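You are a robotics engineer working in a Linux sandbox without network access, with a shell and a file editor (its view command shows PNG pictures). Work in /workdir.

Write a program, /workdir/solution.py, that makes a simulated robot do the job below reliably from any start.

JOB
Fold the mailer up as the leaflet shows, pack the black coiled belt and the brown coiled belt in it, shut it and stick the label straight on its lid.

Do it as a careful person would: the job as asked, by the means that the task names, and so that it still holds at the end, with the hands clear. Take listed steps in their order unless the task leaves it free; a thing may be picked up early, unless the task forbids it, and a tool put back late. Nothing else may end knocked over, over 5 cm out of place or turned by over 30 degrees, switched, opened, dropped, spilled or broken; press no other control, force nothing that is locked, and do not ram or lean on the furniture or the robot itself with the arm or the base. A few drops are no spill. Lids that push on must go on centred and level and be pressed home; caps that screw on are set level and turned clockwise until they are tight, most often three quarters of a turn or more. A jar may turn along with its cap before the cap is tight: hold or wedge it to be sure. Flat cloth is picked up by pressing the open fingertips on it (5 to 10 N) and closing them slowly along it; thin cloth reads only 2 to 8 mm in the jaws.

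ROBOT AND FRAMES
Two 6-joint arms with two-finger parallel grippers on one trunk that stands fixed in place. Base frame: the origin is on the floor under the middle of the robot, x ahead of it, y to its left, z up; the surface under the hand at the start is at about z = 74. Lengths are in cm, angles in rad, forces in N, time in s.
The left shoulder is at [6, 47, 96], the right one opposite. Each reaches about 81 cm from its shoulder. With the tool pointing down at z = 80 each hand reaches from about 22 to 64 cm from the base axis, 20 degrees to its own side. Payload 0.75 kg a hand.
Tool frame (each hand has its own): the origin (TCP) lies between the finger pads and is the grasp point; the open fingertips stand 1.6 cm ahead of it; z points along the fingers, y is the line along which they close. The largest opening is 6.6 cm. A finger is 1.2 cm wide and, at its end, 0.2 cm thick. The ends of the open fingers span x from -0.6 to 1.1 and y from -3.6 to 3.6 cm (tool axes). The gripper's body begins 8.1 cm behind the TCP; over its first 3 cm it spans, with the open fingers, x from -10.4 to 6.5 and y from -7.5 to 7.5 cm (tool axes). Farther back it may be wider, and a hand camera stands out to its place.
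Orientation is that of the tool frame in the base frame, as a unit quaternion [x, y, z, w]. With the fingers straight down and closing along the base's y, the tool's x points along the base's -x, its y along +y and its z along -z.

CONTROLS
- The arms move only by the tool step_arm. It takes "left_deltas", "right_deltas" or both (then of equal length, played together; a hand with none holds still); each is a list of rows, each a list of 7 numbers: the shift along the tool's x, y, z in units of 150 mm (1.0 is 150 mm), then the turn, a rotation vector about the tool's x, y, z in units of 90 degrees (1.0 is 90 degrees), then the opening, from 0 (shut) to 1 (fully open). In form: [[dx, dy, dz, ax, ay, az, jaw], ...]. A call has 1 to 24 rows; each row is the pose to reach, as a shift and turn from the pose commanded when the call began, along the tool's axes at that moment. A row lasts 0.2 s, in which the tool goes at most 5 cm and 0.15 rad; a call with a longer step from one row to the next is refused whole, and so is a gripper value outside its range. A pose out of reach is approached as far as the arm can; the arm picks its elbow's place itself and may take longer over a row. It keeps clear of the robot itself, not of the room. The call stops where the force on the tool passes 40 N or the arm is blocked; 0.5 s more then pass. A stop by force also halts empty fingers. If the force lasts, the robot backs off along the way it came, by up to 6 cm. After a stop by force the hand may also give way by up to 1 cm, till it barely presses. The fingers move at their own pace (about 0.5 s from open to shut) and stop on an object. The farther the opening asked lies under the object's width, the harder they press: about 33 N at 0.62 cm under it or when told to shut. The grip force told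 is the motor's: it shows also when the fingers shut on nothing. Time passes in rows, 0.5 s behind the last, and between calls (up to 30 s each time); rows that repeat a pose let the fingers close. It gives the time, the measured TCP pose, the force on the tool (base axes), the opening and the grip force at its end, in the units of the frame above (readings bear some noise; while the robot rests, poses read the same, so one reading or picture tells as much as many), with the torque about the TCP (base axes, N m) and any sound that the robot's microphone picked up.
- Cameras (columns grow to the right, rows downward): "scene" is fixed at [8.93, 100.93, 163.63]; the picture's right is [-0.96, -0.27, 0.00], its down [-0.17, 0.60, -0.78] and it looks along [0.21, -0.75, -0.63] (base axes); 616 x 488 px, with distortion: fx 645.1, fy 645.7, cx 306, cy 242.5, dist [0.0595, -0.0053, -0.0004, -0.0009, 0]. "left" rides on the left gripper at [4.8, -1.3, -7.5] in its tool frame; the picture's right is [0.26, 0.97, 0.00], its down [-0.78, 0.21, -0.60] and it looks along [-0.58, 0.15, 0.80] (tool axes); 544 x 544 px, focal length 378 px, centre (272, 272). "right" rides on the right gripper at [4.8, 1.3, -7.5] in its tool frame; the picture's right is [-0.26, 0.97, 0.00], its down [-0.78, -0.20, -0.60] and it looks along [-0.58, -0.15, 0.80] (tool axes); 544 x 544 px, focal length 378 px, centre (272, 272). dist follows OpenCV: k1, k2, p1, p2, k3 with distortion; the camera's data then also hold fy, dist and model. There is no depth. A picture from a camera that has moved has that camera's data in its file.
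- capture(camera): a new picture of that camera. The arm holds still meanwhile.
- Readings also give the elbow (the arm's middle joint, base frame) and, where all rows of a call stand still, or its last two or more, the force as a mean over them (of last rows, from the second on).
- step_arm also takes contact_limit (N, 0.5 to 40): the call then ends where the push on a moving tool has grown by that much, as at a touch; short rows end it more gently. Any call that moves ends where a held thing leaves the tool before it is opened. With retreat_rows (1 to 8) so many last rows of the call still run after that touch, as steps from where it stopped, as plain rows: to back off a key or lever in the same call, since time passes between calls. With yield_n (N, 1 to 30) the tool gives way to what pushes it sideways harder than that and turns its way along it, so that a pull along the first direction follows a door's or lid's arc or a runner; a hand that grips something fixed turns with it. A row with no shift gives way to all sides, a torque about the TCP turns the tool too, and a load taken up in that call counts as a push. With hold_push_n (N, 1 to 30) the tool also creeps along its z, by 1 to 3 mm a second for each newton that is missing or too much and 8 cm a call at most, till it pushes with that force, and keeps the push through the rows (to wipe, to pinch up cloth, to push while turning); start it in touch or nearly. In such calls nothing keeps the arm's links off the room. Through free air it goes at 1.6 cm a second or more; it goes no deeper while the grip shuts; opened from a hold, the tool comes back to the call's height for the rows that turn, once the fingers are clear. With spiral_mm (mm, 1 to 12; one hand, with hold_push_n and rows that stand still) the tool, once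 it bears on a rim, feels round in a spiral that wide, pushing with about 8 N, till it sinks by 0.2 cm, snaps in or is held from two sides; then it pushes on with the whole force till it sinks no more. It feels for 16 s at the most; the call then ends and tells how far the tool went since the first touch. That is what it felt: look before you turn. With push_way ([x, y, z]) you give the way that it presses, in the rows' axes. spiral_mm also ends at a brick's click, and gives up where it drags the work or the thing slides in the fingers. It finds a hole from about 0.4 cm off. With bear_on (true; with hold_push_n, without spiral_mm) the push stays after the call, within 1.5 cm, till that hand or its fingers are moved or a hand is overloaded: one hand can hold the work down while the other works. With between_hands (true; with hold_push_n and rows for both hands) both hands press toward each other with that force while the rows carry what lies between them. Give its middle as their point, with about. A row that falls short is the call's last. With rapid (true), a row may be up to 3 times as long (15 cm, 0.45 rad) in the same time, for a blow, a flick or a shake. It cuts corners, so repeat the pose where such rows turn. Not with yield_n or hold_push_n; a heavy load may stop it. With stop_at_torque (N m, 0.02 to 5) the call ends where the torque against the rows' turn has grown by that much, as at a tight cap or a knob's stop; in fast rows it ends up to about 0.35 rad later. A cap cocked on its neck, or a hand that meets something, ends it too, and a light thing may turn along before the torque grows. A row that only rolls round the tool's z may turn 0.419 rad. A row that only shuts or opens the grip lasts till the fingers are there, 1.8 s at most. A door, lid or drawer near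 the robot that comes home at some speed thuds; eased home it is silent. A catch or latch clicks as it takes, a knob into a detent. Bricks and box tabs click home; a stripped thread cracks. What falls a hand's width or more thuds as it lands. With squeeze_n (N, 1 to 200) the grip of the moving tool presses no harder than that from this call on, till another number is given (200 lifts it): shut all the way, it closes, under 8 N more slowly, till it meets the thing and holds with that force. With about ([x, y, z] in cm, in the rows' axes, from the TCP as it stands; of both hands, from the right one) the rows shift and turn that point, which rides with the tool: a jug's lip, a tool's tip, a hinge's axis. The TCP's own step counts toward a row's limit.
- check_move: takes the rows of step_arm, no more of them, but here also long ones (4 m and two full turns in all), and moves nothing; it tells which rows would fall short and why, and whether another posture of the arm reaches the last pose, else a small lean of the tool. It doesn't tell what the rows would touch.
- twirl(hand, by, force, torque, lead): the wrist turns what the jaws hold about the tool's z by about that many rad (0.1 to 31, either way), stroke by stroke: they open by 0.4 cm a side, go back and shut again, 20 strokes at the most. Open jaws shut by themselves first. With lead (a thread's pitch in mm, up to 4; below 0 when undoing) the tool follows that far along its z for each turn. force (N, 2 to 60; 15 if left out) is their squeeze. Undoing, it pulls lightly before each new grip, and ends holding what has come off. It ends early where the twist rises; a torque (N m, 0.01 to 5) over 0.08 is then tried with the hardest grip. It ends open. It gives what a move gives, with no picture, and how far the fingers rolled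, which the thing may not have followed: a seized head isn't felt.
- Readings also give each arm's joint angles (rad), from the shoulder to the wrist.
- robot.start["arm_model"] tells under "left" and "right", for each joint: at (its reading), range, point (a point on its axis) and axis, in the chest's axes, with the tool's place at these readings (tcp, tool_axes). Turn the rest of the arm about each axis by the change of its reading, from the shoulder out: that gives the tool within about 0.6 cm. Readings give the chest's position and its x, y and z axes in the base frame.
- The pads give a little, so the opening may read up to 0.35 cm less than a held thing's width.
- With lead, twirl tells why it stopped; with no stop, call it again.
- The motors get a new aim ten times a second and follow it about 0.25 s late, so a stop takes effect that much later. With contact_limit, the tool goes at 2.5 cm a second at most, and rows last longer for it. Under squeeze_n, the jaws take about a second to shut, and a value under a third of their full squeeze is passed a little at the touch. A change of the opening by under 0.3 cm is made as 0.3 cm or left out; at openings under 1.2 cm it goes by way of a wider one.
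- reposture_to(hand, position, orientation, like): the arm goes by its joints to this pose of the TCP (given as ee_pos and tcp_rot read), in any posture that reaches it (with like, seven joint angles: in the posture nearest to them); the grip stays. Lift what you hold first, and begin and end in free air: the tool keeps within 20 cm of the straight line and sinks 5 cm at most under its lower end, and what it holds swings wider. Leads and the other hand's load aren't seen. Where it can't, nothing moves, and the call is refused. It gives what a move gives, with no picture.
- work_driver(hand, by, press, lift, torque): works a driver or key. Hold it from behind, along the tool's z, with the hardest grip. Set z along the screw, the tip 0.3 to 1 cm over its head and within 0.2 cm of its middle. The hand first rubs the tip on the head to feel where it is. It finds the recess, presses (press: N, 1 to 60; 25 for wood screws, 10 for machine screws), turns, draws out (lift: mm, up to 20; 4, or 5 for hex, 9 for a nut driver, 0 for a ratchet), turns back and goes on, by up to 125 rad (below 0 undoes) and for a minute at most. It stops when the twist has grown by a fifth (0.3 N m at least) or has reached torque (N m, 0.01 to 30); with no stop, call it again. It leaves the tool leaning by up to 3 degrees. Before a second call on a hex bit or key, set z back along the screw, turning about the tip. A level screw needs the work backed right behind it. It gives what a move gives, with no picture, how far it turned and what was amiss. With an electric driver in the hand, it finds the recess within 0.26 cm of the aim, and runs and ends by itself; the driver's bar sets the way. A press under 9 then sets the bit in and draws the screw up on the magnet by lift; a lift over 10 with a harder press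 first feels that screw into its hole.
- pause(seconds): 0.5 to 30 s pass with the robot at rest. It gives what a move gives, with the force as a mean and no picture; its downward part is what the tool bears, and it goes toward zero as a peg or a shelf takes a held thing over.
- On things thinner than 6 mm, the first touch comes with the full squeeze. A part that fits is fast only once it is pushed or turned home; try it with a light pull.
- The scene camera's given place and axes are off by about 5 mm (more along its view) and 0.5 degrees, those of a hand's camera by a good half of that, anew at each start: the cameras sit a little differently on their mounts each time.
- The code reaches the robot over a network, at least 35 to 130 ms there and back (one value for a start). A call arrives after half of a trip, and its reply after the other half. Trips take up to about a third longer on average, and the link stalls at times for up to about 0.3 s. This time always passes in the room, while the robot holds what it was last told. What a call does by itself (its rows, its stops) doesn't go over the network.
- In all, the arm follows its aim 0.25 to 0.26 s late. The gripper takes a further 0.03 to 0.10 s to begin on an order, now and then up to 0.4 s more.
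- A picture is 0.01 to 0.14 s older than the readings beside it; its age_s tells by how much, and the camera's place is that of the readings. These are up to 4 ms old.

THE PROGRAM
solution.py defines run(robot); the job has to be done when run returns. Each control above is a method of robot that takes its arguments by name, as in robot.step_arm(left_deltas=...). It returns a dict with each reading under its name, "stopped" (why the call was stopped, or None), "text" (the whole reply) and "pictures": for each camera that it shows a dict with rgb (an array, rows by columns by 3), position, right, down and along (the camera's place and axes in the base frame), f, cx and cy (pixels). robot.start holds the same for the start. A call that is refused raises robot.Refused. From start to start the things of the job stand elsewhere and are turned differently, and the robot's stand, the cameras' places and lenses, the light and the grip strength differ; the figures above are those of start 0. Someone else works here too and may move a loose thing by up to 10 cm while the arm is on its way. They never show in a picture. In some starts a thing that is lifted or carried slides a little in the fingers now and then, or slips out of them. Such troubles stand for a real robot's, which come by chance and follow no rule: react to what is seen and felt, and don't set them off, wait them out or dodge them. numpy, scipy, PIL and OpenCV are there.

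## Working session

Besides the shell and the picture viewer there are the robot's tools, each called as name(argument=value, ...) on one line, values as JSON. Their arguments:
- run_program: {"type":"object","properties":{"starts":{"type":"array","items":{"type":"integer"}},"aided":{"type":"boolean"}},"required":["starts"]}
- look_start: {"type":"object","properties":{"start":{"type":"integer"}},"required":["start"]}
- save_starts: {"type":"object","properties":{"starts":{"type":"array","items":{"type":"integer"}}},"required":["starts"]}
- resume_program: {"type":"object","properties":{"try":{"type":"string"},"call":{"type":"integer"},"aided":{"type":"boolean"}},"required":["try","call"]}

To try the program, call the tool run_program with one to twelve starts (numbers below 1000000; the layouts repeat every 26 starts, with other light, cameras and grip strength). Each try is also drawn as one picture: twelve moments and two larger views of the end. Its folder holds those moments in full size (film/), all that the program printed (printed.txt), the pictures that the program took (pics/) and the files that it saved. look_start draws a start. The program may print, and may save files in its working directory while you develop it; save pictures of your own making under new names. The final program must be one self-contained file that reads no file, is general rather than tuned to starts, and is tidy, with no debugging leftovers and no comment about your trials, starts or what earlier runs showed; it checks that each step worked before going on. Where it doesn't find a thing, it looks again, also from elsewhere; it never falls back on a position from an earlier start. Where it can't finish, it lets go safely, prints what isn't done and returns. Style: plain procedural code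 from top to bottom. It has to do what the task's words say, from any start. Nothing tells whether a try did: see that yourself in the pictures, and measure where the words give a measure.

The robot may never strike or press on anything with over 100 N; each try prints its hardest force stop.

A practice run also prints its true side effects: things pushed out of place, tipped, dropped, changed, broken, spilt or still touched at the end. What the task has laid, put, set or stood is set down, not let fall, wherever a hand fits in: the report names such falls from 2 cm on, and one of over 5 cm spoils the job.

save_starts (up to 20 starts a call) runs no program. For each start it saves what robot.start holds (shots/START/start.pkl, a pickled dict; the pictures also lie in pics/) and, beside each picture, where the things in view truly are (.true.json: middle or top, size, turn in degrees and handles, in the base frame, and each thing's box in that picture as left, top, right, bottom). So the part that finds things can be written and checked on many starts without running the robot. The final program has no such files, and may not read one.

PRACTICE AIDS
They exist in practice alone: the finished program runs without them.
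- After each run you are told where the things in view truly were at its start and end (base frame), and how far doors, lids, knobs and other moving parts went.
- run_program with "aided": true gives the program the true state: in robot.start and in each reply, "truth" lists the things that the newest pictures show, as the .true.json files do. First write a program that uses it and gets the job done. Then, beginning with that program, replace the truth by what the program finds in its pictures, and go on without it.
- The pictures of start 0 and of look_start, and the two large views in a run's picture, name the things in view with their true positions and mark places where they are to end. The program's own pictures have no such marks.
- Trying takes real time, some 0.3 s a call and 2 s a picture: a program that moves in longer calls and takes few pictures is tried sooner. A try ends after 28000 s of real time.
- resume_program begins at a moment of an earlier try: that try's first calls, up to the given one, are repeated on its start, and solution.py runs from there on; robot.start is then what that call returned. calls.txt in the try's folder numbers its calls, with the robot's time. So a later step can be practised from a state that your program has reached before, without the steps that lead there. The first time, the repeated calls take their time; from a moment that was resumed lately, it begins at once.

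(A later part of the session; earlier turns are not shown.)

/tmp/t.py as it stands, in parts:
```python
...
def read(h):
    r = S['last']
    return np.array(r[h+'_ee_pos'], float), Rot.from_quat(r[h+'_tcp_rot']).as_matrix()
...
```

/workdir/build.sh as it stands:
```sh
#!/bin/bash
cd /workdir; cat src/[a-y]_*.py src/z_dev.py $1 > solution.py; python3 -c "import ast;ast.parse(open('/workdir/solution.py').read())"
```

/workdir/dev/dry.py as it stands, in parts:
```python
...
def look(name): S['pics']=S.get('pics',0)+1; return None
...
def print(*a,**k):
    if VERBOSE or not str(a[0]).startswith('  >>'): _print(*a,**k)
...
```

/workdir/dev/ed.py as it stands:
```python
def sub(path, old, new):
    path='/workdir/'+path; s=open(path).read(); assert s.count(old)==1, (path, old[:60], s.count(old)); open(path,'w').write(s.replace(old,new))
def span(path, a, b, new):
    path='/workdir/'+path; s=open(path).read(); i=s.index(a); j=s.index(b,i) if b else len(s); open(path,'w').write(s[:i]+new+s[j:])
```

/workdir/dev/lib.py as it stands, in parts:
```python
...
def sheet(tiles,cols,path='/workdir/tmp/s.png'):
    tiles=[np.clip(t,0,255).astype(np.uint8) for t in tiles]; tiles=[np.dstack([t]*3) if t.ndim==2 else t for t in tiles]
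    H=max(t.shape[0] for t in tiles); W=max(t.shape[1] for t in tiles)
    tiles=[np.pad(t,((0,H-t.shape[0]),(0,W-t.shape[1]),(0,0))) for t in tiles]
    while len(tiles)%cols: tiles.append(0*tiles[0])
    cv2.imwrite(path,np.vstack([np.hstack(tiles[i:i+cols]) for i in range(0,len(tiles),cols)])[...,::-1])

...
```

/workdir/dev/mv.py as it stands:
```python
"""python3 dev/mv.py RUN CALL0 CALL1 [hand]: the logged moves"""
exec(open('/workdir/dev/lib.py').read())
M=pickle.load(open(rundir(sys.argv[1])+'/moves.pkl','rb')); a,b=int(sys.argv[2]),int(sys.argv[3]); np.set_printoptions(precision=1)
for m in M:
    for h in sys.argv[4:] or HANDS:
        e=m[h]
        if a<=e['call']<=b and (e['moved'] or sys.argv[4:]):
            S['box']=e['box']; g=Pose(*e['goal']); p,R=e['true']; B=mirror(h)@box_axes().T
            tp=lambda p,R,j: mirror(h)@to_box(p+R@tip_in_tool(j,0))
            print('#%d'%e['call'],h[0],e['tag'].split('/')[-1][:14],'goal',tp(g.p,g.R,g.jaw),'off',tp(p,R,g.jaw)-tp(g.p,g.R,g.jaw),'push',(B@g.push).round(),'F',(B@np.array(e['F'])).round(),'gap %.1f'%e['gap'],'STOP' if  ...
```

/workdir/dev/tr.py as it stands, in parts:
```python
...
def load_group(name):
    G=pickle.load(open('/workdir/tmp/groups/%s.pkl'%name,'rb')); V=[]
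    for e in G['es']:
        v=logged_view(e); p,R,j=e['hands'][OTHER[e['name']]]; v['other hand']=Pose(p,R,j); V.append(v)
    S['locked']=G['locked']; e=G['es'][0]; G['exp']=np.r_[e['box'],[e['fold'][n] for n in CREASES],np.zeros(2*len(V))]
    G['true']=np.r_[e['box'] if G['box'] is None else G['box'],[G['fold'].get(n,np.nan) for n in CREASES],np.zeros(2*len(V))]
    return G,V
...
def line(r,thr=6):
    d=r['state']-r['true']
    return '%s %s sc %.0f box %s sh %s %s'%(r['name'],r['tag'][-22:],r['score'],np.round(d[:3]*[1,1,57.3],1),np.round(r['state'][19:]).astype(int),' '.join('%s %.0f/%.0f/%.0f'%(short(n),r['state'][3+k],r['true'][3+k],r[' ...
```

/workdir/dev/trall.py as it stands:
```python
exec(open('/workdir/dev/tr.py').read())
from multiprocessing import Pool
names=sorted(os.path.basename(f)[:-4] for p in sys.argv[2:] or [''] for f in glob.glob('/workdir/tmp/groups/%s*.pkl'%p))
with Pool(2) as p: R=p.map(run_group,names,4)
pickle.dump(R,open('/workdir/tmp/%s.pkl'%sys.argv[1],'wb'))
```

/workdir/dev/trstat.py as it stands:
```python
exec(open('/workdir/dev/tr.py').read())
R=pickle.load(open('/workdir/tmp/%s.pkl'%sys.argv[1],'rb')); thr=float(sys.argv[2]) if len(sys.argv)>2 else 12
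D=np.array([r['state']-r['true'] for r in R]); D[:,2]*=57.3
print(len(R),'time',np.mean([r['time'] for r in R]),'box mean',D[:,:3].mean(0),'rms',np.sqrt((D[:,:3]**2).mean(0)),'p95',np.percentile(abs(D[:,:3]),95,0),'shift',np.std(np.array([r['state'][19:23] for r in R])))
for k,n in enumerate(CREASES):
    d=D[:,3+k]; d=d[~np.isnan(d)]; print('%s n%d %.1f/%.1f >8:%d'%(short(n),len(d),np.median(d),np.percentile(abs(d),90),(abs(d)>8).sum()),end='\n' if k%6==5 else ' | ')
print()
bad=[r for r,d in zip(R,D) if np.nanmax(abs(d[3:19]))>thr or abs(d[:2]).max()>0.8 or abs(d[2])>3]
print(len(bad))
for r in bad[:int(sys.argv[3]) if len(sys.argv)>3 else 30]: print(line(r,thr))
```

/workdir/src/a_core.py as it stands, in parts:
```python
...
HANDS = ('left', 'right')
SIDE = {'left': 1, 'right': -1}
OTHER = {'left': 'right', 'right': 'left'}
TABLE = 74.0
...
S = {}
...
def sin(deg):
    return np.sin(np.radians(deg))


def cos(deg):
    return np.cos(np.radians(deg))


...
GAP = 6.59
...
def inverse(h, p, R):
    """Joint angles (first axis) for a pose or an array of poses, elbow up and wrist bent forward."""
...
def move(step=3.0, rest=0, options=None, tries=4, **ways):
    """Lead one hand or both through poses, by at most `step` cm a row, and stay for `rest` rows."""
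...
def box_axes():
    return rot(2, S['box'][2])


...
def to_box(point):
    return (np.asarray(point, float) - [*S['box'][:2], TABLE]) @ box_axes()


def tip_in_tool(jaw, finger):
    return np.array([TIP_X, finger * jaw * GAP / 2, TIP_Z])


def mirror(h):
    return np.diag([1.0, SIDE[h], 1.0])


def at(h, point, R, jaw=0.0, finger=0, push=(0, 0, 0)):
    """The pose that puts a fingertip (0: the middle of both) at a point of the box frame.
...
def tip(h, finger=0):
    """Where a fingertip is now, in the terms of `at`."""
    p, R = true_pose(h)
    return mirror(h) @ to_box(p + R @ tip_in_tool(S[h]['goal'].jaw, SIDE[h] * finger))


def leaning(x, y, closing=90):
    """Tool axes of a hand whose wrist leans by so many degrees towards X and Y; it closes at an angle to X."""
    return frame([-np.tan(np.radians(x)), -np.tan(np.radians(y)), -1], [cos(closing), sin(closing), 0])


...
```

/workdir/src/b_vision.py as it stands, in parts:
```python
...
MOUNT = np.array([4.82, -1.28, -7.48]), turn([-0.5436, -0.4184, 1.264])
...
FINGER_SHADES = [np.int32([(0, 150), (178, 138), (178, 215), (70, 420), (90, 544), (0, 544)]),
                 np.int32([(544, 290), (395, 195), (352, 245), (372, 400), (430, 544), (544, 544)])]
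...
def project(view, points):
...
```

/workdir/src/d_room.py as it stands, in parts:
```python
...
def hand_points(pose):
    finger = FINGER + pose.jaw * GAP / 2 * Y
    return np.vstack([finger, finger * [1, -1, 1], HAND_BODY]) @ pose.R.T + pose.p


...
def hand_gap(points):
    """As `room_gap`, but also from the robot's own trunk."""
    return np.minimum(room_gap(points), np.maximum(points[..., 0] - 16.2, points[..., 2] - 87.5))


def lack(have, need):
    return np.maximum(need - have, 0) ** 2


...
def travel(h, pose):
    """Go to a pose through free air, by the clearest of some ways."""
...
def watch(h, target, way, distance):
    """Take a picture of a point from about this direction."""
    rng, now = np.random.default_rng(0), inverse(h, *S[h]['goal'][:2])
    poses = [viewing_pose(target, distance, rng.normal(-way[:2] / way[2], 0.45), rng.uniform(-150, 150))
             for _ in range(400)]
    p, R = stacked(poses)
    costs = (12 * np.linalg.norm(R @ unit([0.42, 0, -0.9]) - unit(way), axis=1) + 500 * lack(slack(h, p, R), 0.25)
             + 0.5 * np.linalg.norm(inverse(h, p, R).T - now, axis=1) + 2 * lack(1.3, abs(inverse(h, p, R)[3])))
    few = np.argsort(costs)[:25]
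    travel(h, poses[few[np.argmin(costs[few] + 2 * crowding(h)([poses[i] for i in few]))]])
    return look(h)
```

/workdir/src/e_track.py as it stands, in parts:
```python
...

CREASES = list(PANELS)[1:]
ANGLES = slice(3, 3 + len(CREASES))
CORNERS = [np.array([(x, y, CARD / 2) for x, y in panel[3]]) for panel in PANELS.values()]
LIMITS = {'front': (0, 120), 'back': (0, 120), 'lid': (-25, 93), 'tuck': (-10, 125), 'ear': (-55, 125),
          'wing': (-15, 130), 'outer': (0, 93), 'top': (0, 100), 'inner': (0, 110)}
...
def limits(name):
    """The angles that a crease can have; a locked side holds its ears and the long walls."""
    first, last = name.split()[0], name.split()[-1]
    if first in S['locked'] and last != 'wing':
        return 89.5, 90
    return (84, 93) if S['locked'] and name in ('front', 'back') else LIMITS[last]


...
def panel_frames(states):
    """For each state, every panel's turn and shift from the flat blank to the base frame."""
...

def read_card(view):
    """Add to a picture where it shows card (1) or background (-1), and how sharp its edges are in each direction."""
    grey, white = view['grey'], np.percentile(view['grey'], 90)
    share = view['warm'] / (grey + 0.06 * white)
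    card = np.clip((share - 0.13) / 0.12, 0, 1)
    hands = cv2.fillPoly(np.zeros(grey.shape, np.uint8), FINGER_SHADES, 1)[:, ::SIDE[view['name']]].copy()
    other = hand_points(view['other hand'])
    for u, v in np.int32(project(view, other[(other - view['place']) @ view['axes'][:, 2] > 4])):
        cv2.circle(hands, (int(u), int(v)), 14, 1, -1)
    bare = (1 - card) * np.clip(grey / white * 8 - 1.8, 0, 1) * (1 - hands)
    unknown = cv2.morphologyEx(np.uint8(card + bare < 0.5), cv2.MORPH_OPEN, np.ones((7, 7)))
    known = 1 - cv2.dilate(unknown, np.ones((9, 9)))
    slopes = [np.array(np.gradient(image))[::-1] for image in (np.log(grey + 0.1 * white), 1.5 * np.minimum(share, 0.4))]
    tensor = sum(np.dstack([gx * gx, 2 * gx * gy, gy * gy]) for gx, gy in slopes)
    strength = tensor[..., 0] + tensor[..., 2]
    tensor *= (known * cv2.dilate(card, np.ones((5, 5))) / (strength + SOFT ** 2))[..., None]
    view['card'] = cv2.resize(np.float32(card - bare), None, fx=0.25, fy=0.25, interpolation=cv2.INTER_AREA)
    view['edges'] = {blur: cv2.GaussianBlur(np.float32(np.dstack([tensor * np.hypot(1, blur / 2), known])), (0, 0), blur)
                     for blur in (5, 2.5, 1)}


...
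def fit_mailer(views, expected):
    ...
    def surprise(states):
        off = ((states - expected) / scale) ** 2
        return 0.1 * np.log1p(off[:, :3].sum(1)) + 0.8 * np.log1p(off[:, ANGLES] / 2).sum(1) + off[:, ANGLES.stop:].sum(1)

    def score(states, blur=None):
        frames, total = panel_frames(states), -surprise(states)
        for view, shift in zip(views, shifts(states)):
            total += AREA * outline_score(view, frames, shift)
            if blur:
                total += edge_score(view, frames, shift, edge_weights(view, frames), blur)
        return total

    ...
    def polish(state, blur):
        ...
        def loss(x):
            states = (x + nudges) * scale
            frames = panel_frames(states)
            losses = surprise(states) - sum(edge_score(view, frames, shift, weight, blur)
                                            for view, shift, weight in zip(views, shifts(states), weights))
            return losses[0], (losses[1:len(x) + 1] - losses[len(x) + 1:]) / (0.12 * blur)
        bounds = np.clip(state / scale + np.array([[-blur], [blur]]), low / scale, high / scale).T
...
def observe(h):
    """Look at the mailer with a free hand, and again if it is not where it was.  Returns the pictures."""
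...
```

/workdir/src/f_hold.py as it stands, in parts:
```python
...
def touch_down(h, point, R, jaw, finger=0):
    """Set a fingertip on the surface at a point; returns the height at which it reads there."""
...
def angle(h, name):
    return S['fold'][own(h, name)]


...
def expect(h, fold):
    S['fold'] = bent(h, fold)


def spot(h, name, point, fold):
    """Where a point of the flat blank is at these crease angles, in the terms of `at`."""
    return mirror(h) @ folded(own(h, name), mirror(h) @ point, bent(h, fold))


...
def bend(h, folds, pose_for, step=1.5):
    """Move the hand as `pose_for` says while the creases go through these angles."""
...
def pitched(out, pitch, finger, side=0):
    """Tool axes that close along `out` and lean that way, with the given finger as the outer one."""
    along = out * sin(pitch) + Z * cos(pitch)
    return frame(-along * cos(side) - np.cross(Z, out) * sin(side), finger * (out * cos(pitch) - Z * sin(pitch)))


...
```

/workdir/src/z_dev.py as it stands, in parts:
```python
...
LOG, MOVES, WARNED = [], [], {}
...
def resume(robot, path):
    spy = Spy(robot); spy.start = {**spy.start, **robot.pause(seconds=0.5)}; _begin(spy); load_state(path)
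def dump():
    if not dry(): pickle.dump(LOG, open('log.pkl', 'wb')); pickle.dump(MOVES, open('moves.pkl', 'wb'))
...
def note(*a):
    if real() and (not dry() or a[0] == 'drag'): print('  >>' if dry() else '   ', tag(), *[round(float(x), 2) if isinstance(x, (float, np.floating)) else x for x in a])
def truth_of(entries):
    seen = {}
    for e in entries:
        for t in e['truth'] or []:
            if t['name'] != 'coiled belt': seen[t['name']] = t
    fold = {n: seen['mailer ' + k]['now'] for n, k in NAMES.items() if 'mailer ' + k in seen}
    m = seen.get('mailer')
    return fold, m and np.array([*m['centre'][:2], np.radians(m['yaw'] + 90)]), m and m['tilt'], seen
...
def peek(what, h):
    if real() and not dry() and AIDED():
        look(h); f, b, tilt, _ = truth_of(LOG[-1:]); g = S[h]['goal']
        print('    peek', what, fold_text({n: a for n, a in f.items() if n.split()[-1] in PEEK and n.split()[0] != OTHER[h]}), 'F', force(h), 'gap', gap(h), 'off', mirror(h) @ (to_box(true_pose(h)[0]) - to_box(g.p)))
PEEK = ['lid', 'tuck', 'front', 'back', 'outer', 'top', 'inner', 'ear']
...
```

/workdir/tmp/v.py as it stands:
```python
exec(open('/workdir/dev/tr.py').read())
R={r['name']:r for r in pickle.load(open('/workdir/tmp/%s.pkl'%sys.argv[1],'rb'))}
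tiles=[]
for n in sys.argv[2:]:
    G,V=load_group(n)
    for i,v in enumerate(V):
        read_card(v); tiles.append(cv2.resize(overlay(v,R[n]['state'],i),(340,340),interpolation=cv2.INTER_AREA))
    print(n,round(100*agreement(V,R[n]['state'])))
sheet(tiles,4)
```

View /workdir/tmp/s.png

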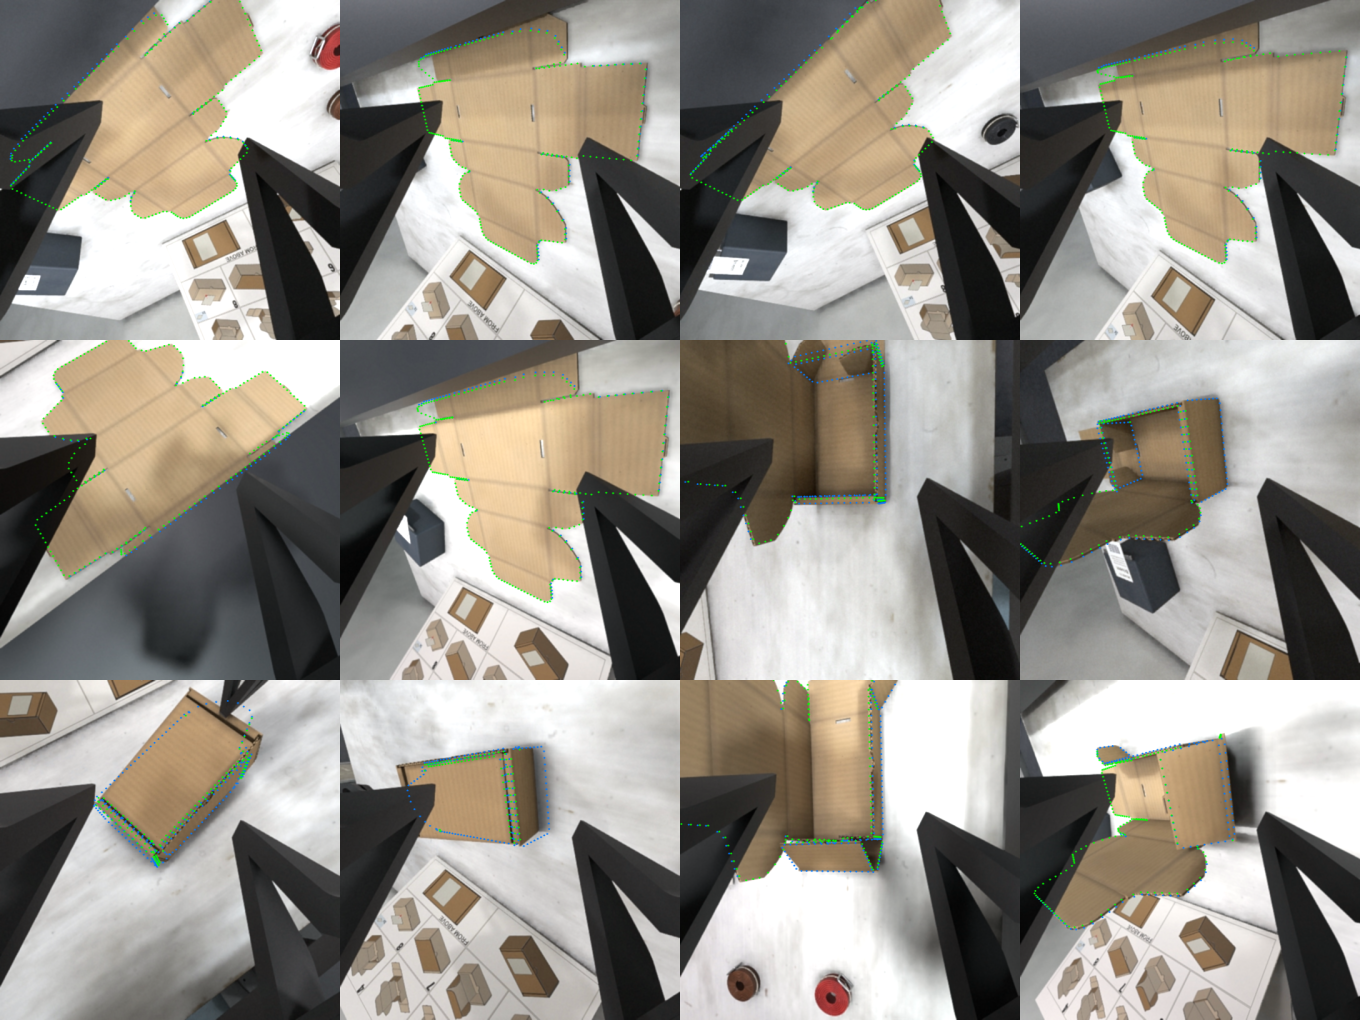

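```bash
cd /workdir && export OMP_NUM_THREADS=1 OPENBLAS_NUM_THREADS=1; python3 - <<'E'
exec(open('dev/ed.py').read())
sub('src/e_track.py','''    hands = cv2.fillPoly(np.zeros(grey.shape, np.uint8), FINGER_SHADES, 1)[:, ::SIDE[view['name']]].copy()
    other = hand_points(view['other hand'])
    for u, v in np.int32(project(view, other[(other - view['place']) @ view['axes'][:, 2] > 4])):
        cv2.circle(hands, (int(u), int(v)), 14, 1, -1)
    bare = (1 - card) * np.clip(grey / white * 8 - 1.8, 0, 1) * (1 - hands)
''','''    bare = (1 - card) * np.clip(grey / white * 8 - 1.8, 0, 1) * (1 - robot_mask(view))
''')
sub('src/e_track.py','def read_card(view):','''def robot_mask(view):
    """Where a hand's picture may show the robot's own fingers, its other hand or its trunk."""
    mask = cv2.fillPoly(np.zeros(view['grey'].shape, np.uint8), FINGER_SHADES, 1)[:, ::SIDE[view['name']]].copy()
    other = hand_points(view['other hand'])
    for u, v in np.int32(project(view, other[(other - view['place']) @ view['axes'][:, 2] > 4])):
        cv2.circle(mask, (int(u), int(v)), 14, 1, -1)
    rays = np.dstack([(np.indices(mask.shape).T - view['centre']) / view['f'], np.ones(mask.shape)]) @ view['axes'].T
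    ahead, _, up = TRUNK_EDGE - view['place']
    return mask | (rays @ [-up, 0, ahead] < 0) * (up < 0)


def read_card(view):''')
sub('src/d_room.py','np.maximum(points[..., 0] - 16.2, points[..., 2] - 87.5))','np.maximum(points[..., 0] - 16.2, points[..., 2] - 87.5))')
E
grep -n "16.2" src/*.py; cat > tmp/v2.py <<'E'
exec(open('/workdir/dev/tr.py').read())
tiles=[]
for n in ['073-2_0098','080-125_0132','074-2_0075','080-125_0064']:
    G,V=load_group(n); v=V[0]; print(v['place']); im=np.clip(v['rgb'],0,255).astype(np.uint8).copy()
    for (x,z),c in (((16.2,87.5),(255,0,0)),((16.2,80),(0,255,0)),((16.2,74),(0,0,255)),((17.2,87.5),(255,255,0))):
        for u in project(v,np.array([[x,y,z] for y in np.arange(-30,30,0.5)])):
            if abs(u).max()<1000: cv2.circle(im,(int(u[0]),int(u[1])),2,c,-1)
    tiles.append(cv2.resize(im,(300,300),interpolation=cv2.INTER_AREA))
sheet(tiles,4)
E
sed -i 's/^CREASES = list/TRUNK_EDGE = np.array([17.0, 0, 87.5])\nCREASES = list/' src/e_track.py; python3 tmp/v2.py
```

```text
src/d_room.py:61:    return np.minimum(room_gap(points), np.maximum(points[..., 0] - 16.2, points[..., 2] - 87.5))
[ 14.    20.   104.76]
[ 13.24  18.1  104.77]
[ 12.29  13.2  104.8 ]
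[ 17.6   21.11 104.74]
```

View /workdir/tmp/s.png

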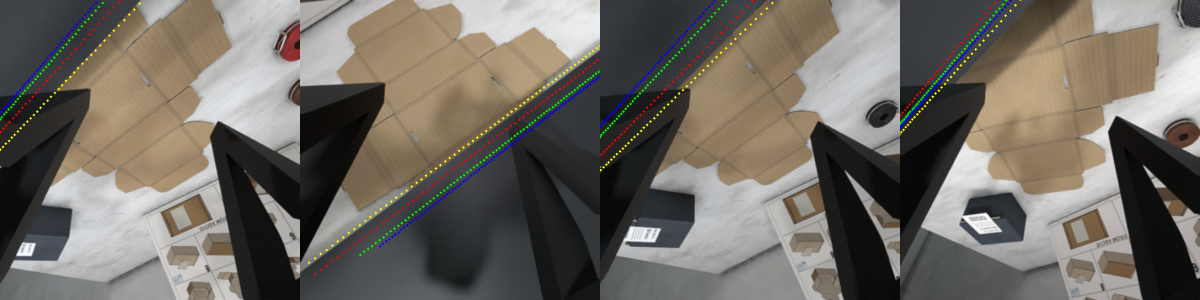

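```bash
cd /workdir && export OMP_NUM_THREADS=1 OPENBLAS_NUM_THREADS=1; python3 - <<'E'
exec(open('dev/ed.py').read())
sub('src/e_track.py','[17.0, 0, 87.5]','[17.8, 0, 87.5]')
sub('src/d_room.py','''             + 0.5 * np.linalg.norm(inverse(h, p, R).T - now, axis=1) + 2 * lack(1.3, abs(inverse(h, p, R)[3])))''',
'''             + 0.5 * np.linalg.norm(inverse(h, p, R).T - now, axis=1) + 2 * lack(1.3, abs(inverse(h, p, R)[3]))
             + 0.3 * lack((p + R @ MOUNT[0])[:, 0], 19))''')
sub('src/e_track.py','''        frames, total = panel_frames(states), -surprise(states)
''','''        frames = panel_frames(states)
        heights = np.einsum('kpj,pj->kp', frames[0][:, :, 2], MIDDLES) + frames[1][..., 2]
        total = -surprise(states) - 100 * lack(heights, TABLE).sum(1)
''')
sub('src/e_track.py','''LIMITS = {''','''MIDDLES = np.array([corners.mean(0) for corners in CORNERS])
LIMITS = {''')
sub('src/e_track.py','''    if first in S['locked'] and last != 'wing':
        return 89.5, 90
''','''    if last == 'wing' and S['fold']['lid'] > 60:
        return 88, 100
    if first in S['locked'] and last != 'wing':
        return 89.5, 90
''')
sub('src/e_track.py','a locked side holds its ears and the long walls.','a locked side holds its ears and the long walls, a low lid its wings.')
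sub('dev/tr.py',"S['locked']=G['locked']; e=G['es'][0];","S['locked']=G['locked']; e=G['es'][0]; S['fold']=e['fold'];")
E
python3 dev/trall.py r3 073-2_0098 074-2_0075 080-125_0132 080-125_0064 080-122_0498 080-122_0486 080-122_0504 074-2_0556 080-117_0541 080-117_0160 080-125_0279 080-125_0739 080-127_0485 080-125_0164 080-119_0110; python3 dev/trstat.py r3 0.001 0 | head -1; python3 - <<'E'
exec(open('/workdir/dev/tr.py').read())
for r in pickle.load(open('/workdir/tmp/r3.pkl','rb')): print(line(r,8), 'lid %.0f/%.0f/%.0f'%(r['state'][5],r['true'][5],r['exp'][5]), (r['exp']-r['true'])[:3])
E
python3 tmp/v.py r3 080-122_0498 074-2_0556 080-117_0541 080-125_0739
```

```text
15 time 2.642938804626465 box mean [-0.06  0.1  -0.27] rms [0.08 0.31 0.41] p95 [0.15 0.5  0.62] shift 1.1074802347213415
073-2_0098 fold_mailer/back_off sc 32 box [ 0.   0.1 -0.3] sh [-2  1  0  1]  lid -0/0/0 [-0.5  1.8  0. ]
074-2_0075 ar_belts_away/back_off sc 28 box [-0.   0.1 -0.3] sh [-1  0  0  1] front 56/0/0 lid -0/-0/0 [0. 0. 0.]
074-2_0556 shut_lid/back_off sc 28 box [-0.  -0.  -0.3] sh [1 0 0 1] tuck 92/47/90 lid 36/37/88 [-2.2   0.    0.03]
080-117_0160 stand_front_wall sc 32 box [-0.  -0.  -0.5] sh [ 0 -1  0 -1] rbe -25/0/0 lid -1/0/0 [-0.2   0.    0.02]
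080-117_0541 stick_label/lay_label sc 22 box [-0.2 -0.2 -0.6] sh [-1  0  2  1] tuck 61/88/88 lid 90/92/92 [0. 0. 0.]
080-119_0110 raise_back_wall sc 28 box [-0.1  0.2  0. ] sh [1 1 1 0] lbe 19/7/18 lid -1/0/0 [-1.6   2.   -0.19]
080-122_0486 shut_lid/shut_mailer sc 31 box [-0.1 -0.1 -0.6] sh [ 1 -1 -1  0] rw 90/99/90 lid 89/89/88 [0. 0. 0.]
080-122_0498 shut_lid/shut_mailer sc 5 box [-0.   1.1 -0.4] sh [ 0 -5 -1 -3]  lid 93/92/90 [-0.4   1.3  -0.02]
080-122_0504 stick_label sc 31 box [ 0.   0.1 -0.7] sh [-1 -2 -1 -1]  lid 90/92/92 [ 2.6  2.6 -0.3]
080-125_0064 ar_belts_away/back_off sc 36 box [-0.1  0.2 -0.1] sh [ 0 -1 -1  0]  lid -0/-0/0 [0. 0. 0.]
080-125_0132 raise_back_wall sc 28 box [-0.   0.2 -0.1] sh [ 0 -1  0 -2]  lid -0/0/0 [-0.2  -0.2   0.05]
080-125_0164 raise_back_wall sc 31 box [-0.  -0.  -0.5] sh [-2  1 -1  0] lbe 16/2/18 lid 1/-0/0 [-1.7   2.4  -0.28]
080-125_0279 stand_front_wall sc 28 box [-0.1  0.1 -0.2] sh [ 0 -1  0  0] rfe 1/-35/0 rbe -24/0/0 lid -1/-0/-0 [-0.1  0.1  0. ]
080-125_0739 stick_label/lay_label sc 22 box [-0.1 -0.2 -0.2] sh [-1  0  2  1] tuck 60/88/88 lid 90/92/92 [0. 0. 0.]
080-127_0485 stick_label/lay_label sc 20 box [-0.  -0.1  0.6] sh [0 0 2 1]  lid 90/92/92 [0. 0. 0.]
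080-122_0498 5
074-2_0556 28
080-117_0541 22
080-125_0739 22
```

View /workdir/tmp/s.png

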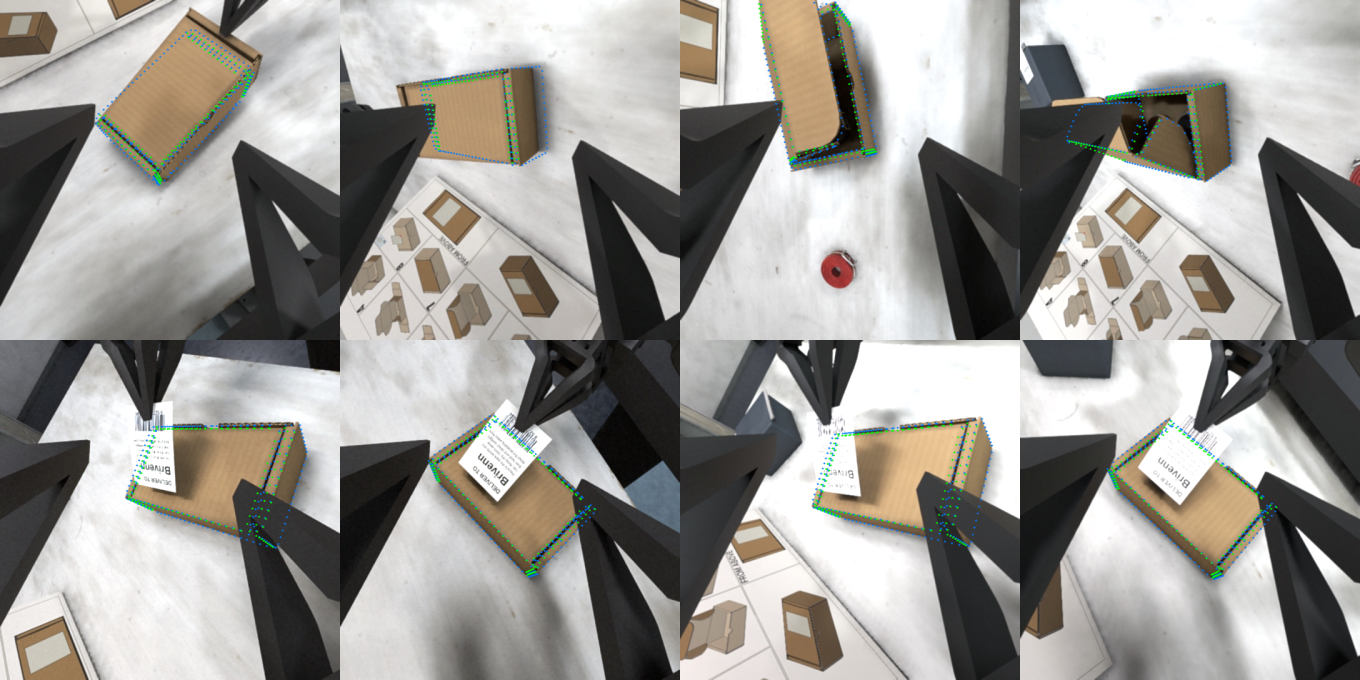

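```bash
cd /workdir && python3 -c "
import pickle; print(pickle.load(open('tmp/groups/080-122_0498.pkl','rb'))['tilt'])"; cat > dev/x3.py <<'E'
def pry2(h, foot, out, reach, finger, top, force):
    foot, R = np.array([*foot, 0.0]), pitched(out, 9, finger)
    foot = foot + touch_down(h, foot + (reach + 0.8) * out, R, 0.7, finger) * Z
    other = S[OTHER[h]]['goal']
    held, across = mirror(h) @ to_box(other.p + other.R @ tip_in_tool(0, 0)) - foot, np.cross(Z, out)
    skew = held @ across / (reach - held @ out) * across
    def radial(a): return cos(a) * out + sin(a) * Z
    def on_arc(a, r, push=(0, 0, 0)): return at(h, foot + r * radial(a), R, 0.7, finger, push)
    def radius():
        d = tip(h, finger) - foot
        return np.hypot(d[2], d @ out)
    braced = other._replace(push=other.push + 5 * box_axes() @ mirror(h) @ (out - skew))
    move(step=0.3, **{h: [on_arc(0, reach - 0.1, f * (skew - out) - 10 * Z) for f in (force / 2, force)], OTHER[h]: [other, braced]})
    edge = radius()
    for a in np.linspace(0, top, int(top / 11) + 1)[1:]:
        push = 3 * radial(a + 90) + force * np.interp(a, [32, 80], [1, 0.5]) * (cos(a) * skew - radial(a))
        move(step=0.5, **{h: on_arc(a, edge - 0.1, push)})
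        peek(str(a), h); print(tip(h, finger), truth_of(LOG[-1:])[1:3], [ (t['name'], t.get('now')) for t in LOG[-1]['truth'] if 'right' in t['name']])
        if radius() < edge - 0.7: break
    note('pry', edge - reach, a, radius() - edge)
    move(step=1, **{h: [on_arc(a, edge + 0.3), on_arc(a, edge + 1.3), on_arc(35, reach + 2.5)], OTHER[h]: other})
def run(robot):
    try:
        resume(robot, '/workdir/runs/080_start114/s366.pkl'); PEEK[:] = ['outer', 'top', 'inner']
        pry2('right', [-2.2, 15.4], Y, 5.4, 1, 50, 12)
        peek('after', 'right')
    except Trouble as e: print('TROUBLE', e)
    finally: dump(); import builtins; builtins.print(open('out.txt').read())
E
./build.sh dev/x3.py
```

```text
14
```

resume_program(try="080_start114", call=366, aided=true)

```text
start 114: the program ran to its end; ended at 889 s after 15 calls; force stops 0; side effects: pk box left side is still touched; pk box left inner is still touched; picture: runs/081_start114/film.png
truly, at the start (base frame, cm): mailer middle [35.2, 0.5, 74.1], turned -118.0 degrees; coiled belt middle [58.6, 22.7, 74.9], turned 33.0 degrees; mailer inside top [35.5, 0.3, 74.3], turned -118.0 degrees; coiled belt middle [30.9, 26.8, 74.9], turned 33.0 degrees; label middle [56.8, -32.9, 81.5], turned -73.0 degrees; mailer right outer wall middle [29.6, -9.9, 74.1], turned to -0.0 degrees (shut 90.0, open 0.0); mailer right back ear middle [37.1, -12.7, 74.1], turned to 0.0 degrees (shut 90.0, open 0.0); mailer right wall top middle [28.0, -12.8, 74.1], turned to -0.0 degrees (shut 90.0, open 0.0); mailer right inner wall middle [26.5, -15.6, 74.1], turned to -0.0 degrees (shut 90.0, open 0.0); mailer back wall middle [42.3, -3.4, 74.1], turned to -0.0 degrees (shut 90.0, open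 0.0); mailer right front ear middle [23.1, -5.2, 74.1], turned to -0.0 degrees (shut 90.0, open 0.0); mailer right lid wing middle [44.6, -15.8, 74.1], turned to 0.0 degrees (shut 90.0, open 0.0); mailer front wall middle [28.1, 4.3, 74.1], turned to 0.0 degrees (shut 90.0, open 0.0); mailer lid middle [49.3, -7.1, 74.1], turned to -0.0 degrees (shut 90.0, open 0.0); mailer left back ear middle [47.3, 6.2, 74.1], turned to 0.0 degrees (shut 90.0, open 0.0); mailer tuck flap middle [56.0, -10.7, 74.1], turned to -0.0 degrees (shut 90.0, open 0.0)
truly, at the end (base frame, cm): mailer middle [41.8, 2.2, 74.2], turned -92.0 degrees; coiled belt middle [57.3, 35.6, 74.9], turned 33.0 degrees; mailer inside top [42.2, 2.1, 74.3], turned -92.0 degrees; coiled belt middle [32.9, 33.5, 74.9], turned 33.0 degrees; label middle [56.8, -32.9, 81.5], turned -73.0 degrees; mailer left wall top middle [42.1, 10.6, 80.0], turned to 90.8 degrees (shut 90.0, open 0.0); mailer left front ear middle [39.2, 10.8, 77.0], turned to 89.5 degrees (shut 90.0, open 0.0); mailer left inner wall middle [42.1, 10.3, 77.2], turned to 89.6 degrees (shut 90.0, open 0.0); mailer left outer wall middle [42.1, 11.0, 77.1], turned to 89.8 degrees (shut 90.0, open 0.0); mailer left back ear middle [45.1, 10.5, 77.0], turned to 89.5 degrees (shut 90.0, open 0.0); mailer right inner wall middle [41.1, -16.1, 74.7], turned to 11.0 degrees (shut 90.0, open 0.0); mailer right wall top middle [41.2, -12.9, 74.2], turned to -0.5 degrees (shut 90.0, open 0.0); mailer left lid wing middle [47.5, 11.8, 85.1], turned to 1.4 degrees (shut 90.0, open 0.0); mailer front wall middle [36.6, 2.4, 77.1], turned to 88.9 degrees (shut 90.0, open 0.0); mailer right outer wall middle [41.3, -9.6, 74.2], turned to -0.0 degrees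 (shut 90.0, open 0.0); mailer back wall middle [47.0, 2.0, 77.1], turned to 88.8 degrees (shut 90.0, open 0.0)
truly, parts that move: mailer right outer wall turns from 90 (shut) to 0 (open) degrees: -0 at the start, -6.6 to 0.1 on the way, -0 at the end; mailer right back ear turns from 90 (shut) to 0 (open) degrees: 0 at the start, -13.7 to 151.9 on the way, 90 at the end; mailer right wall top turns from 90 (shut) to 0 (open) degrees: -0 at the start, -0.5 to 13.4 on the way, -0.5 at the end; mailer right inner wall turns from 90 (shut) to 0 (open) degrees: -0 at the start, -0 to 30.9 on the way, 11 at the end; mailer back wall turns from 90 (shut) to 0 (open) degrees: -0 at the start, -0 to 142.4 on the way, 88.8 at the end; mailer right front ear turns from 90 (shut) to 0 (open) degrees: -0 at the start, -27.9 to 141.6 on the way, 83.7 at the end; mailer right lid wing turns from 90 (shut) to 0 (open) degrees: 0 at the start, -1.9 to 0.1 on the way, -1.4 at the end; mailer front wall turns from 90 (shut) to 0 (open) degrees: 0 at the start, 0 to 146.9 on the way, 88.9 at the end
    peek 12.5 rt=4 ri=5 F [-2.09 13.13 -4.  ] gap 4.98 off [ 0.17  0.11 -0.13]
[-2.04 20.56  0.98] (array([41.8 ,  2.1 , -0.03]), 0) [('mailer right inner wall', 4.8), ('mailer right wall top', 4.4), ('mailer right outer wall', -0.0), ('mailer right front ear', 83.7)]
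    peek 25.0 rt=10 ri=11 F [-1.97 11.82 -1.2 ] gap 4.92 off [0.2  0.22 0.01]
[-2.02 20.29  2.18] (array([41.8 ,  2.1 , -0.03]), 0) [('mailer right inner wall', 10.9), ('mailer right wall top', 9.9), ('mailer right outer wall', -0.0), ('mailer right front ear', 83.7)]
    peek 37.5 rt=13 ri=17 F [-2.63 12.46  0.7 ] gap 4.92 off [ 0.22  0.38 -0.06]
[-2.   19.88  3.09] (array([41.8 ,  2.1 , -0.03]), 0) [('mailer right inner wall', 17.4), ('mailer right wall top', 13.4), ('mailer right outer wall', -0.0), ('mailer right front ear', 83.7)]
    peek 50.0 rt=12 ri=31 F [-2.97 11.68  3.5 ] gap 4.89 off [0.21 0.5  0.03]
[-2.   19.22  4.  ] (array([41.8 ,  2.2 , -0.03]), 0) [('mailer right inner wall', 30.9), ('mailer right wall top', 11.7), ('mailer right outer wall', -0.0), ('mailer right front ear', 83.7)]
    pry2 pry -0.12 50.0 0.25
    peek after ri=11 F [ 4.78 -4.16 -2.2 ] gap 4.65 off [-0.08  0.05 -0.03]
```

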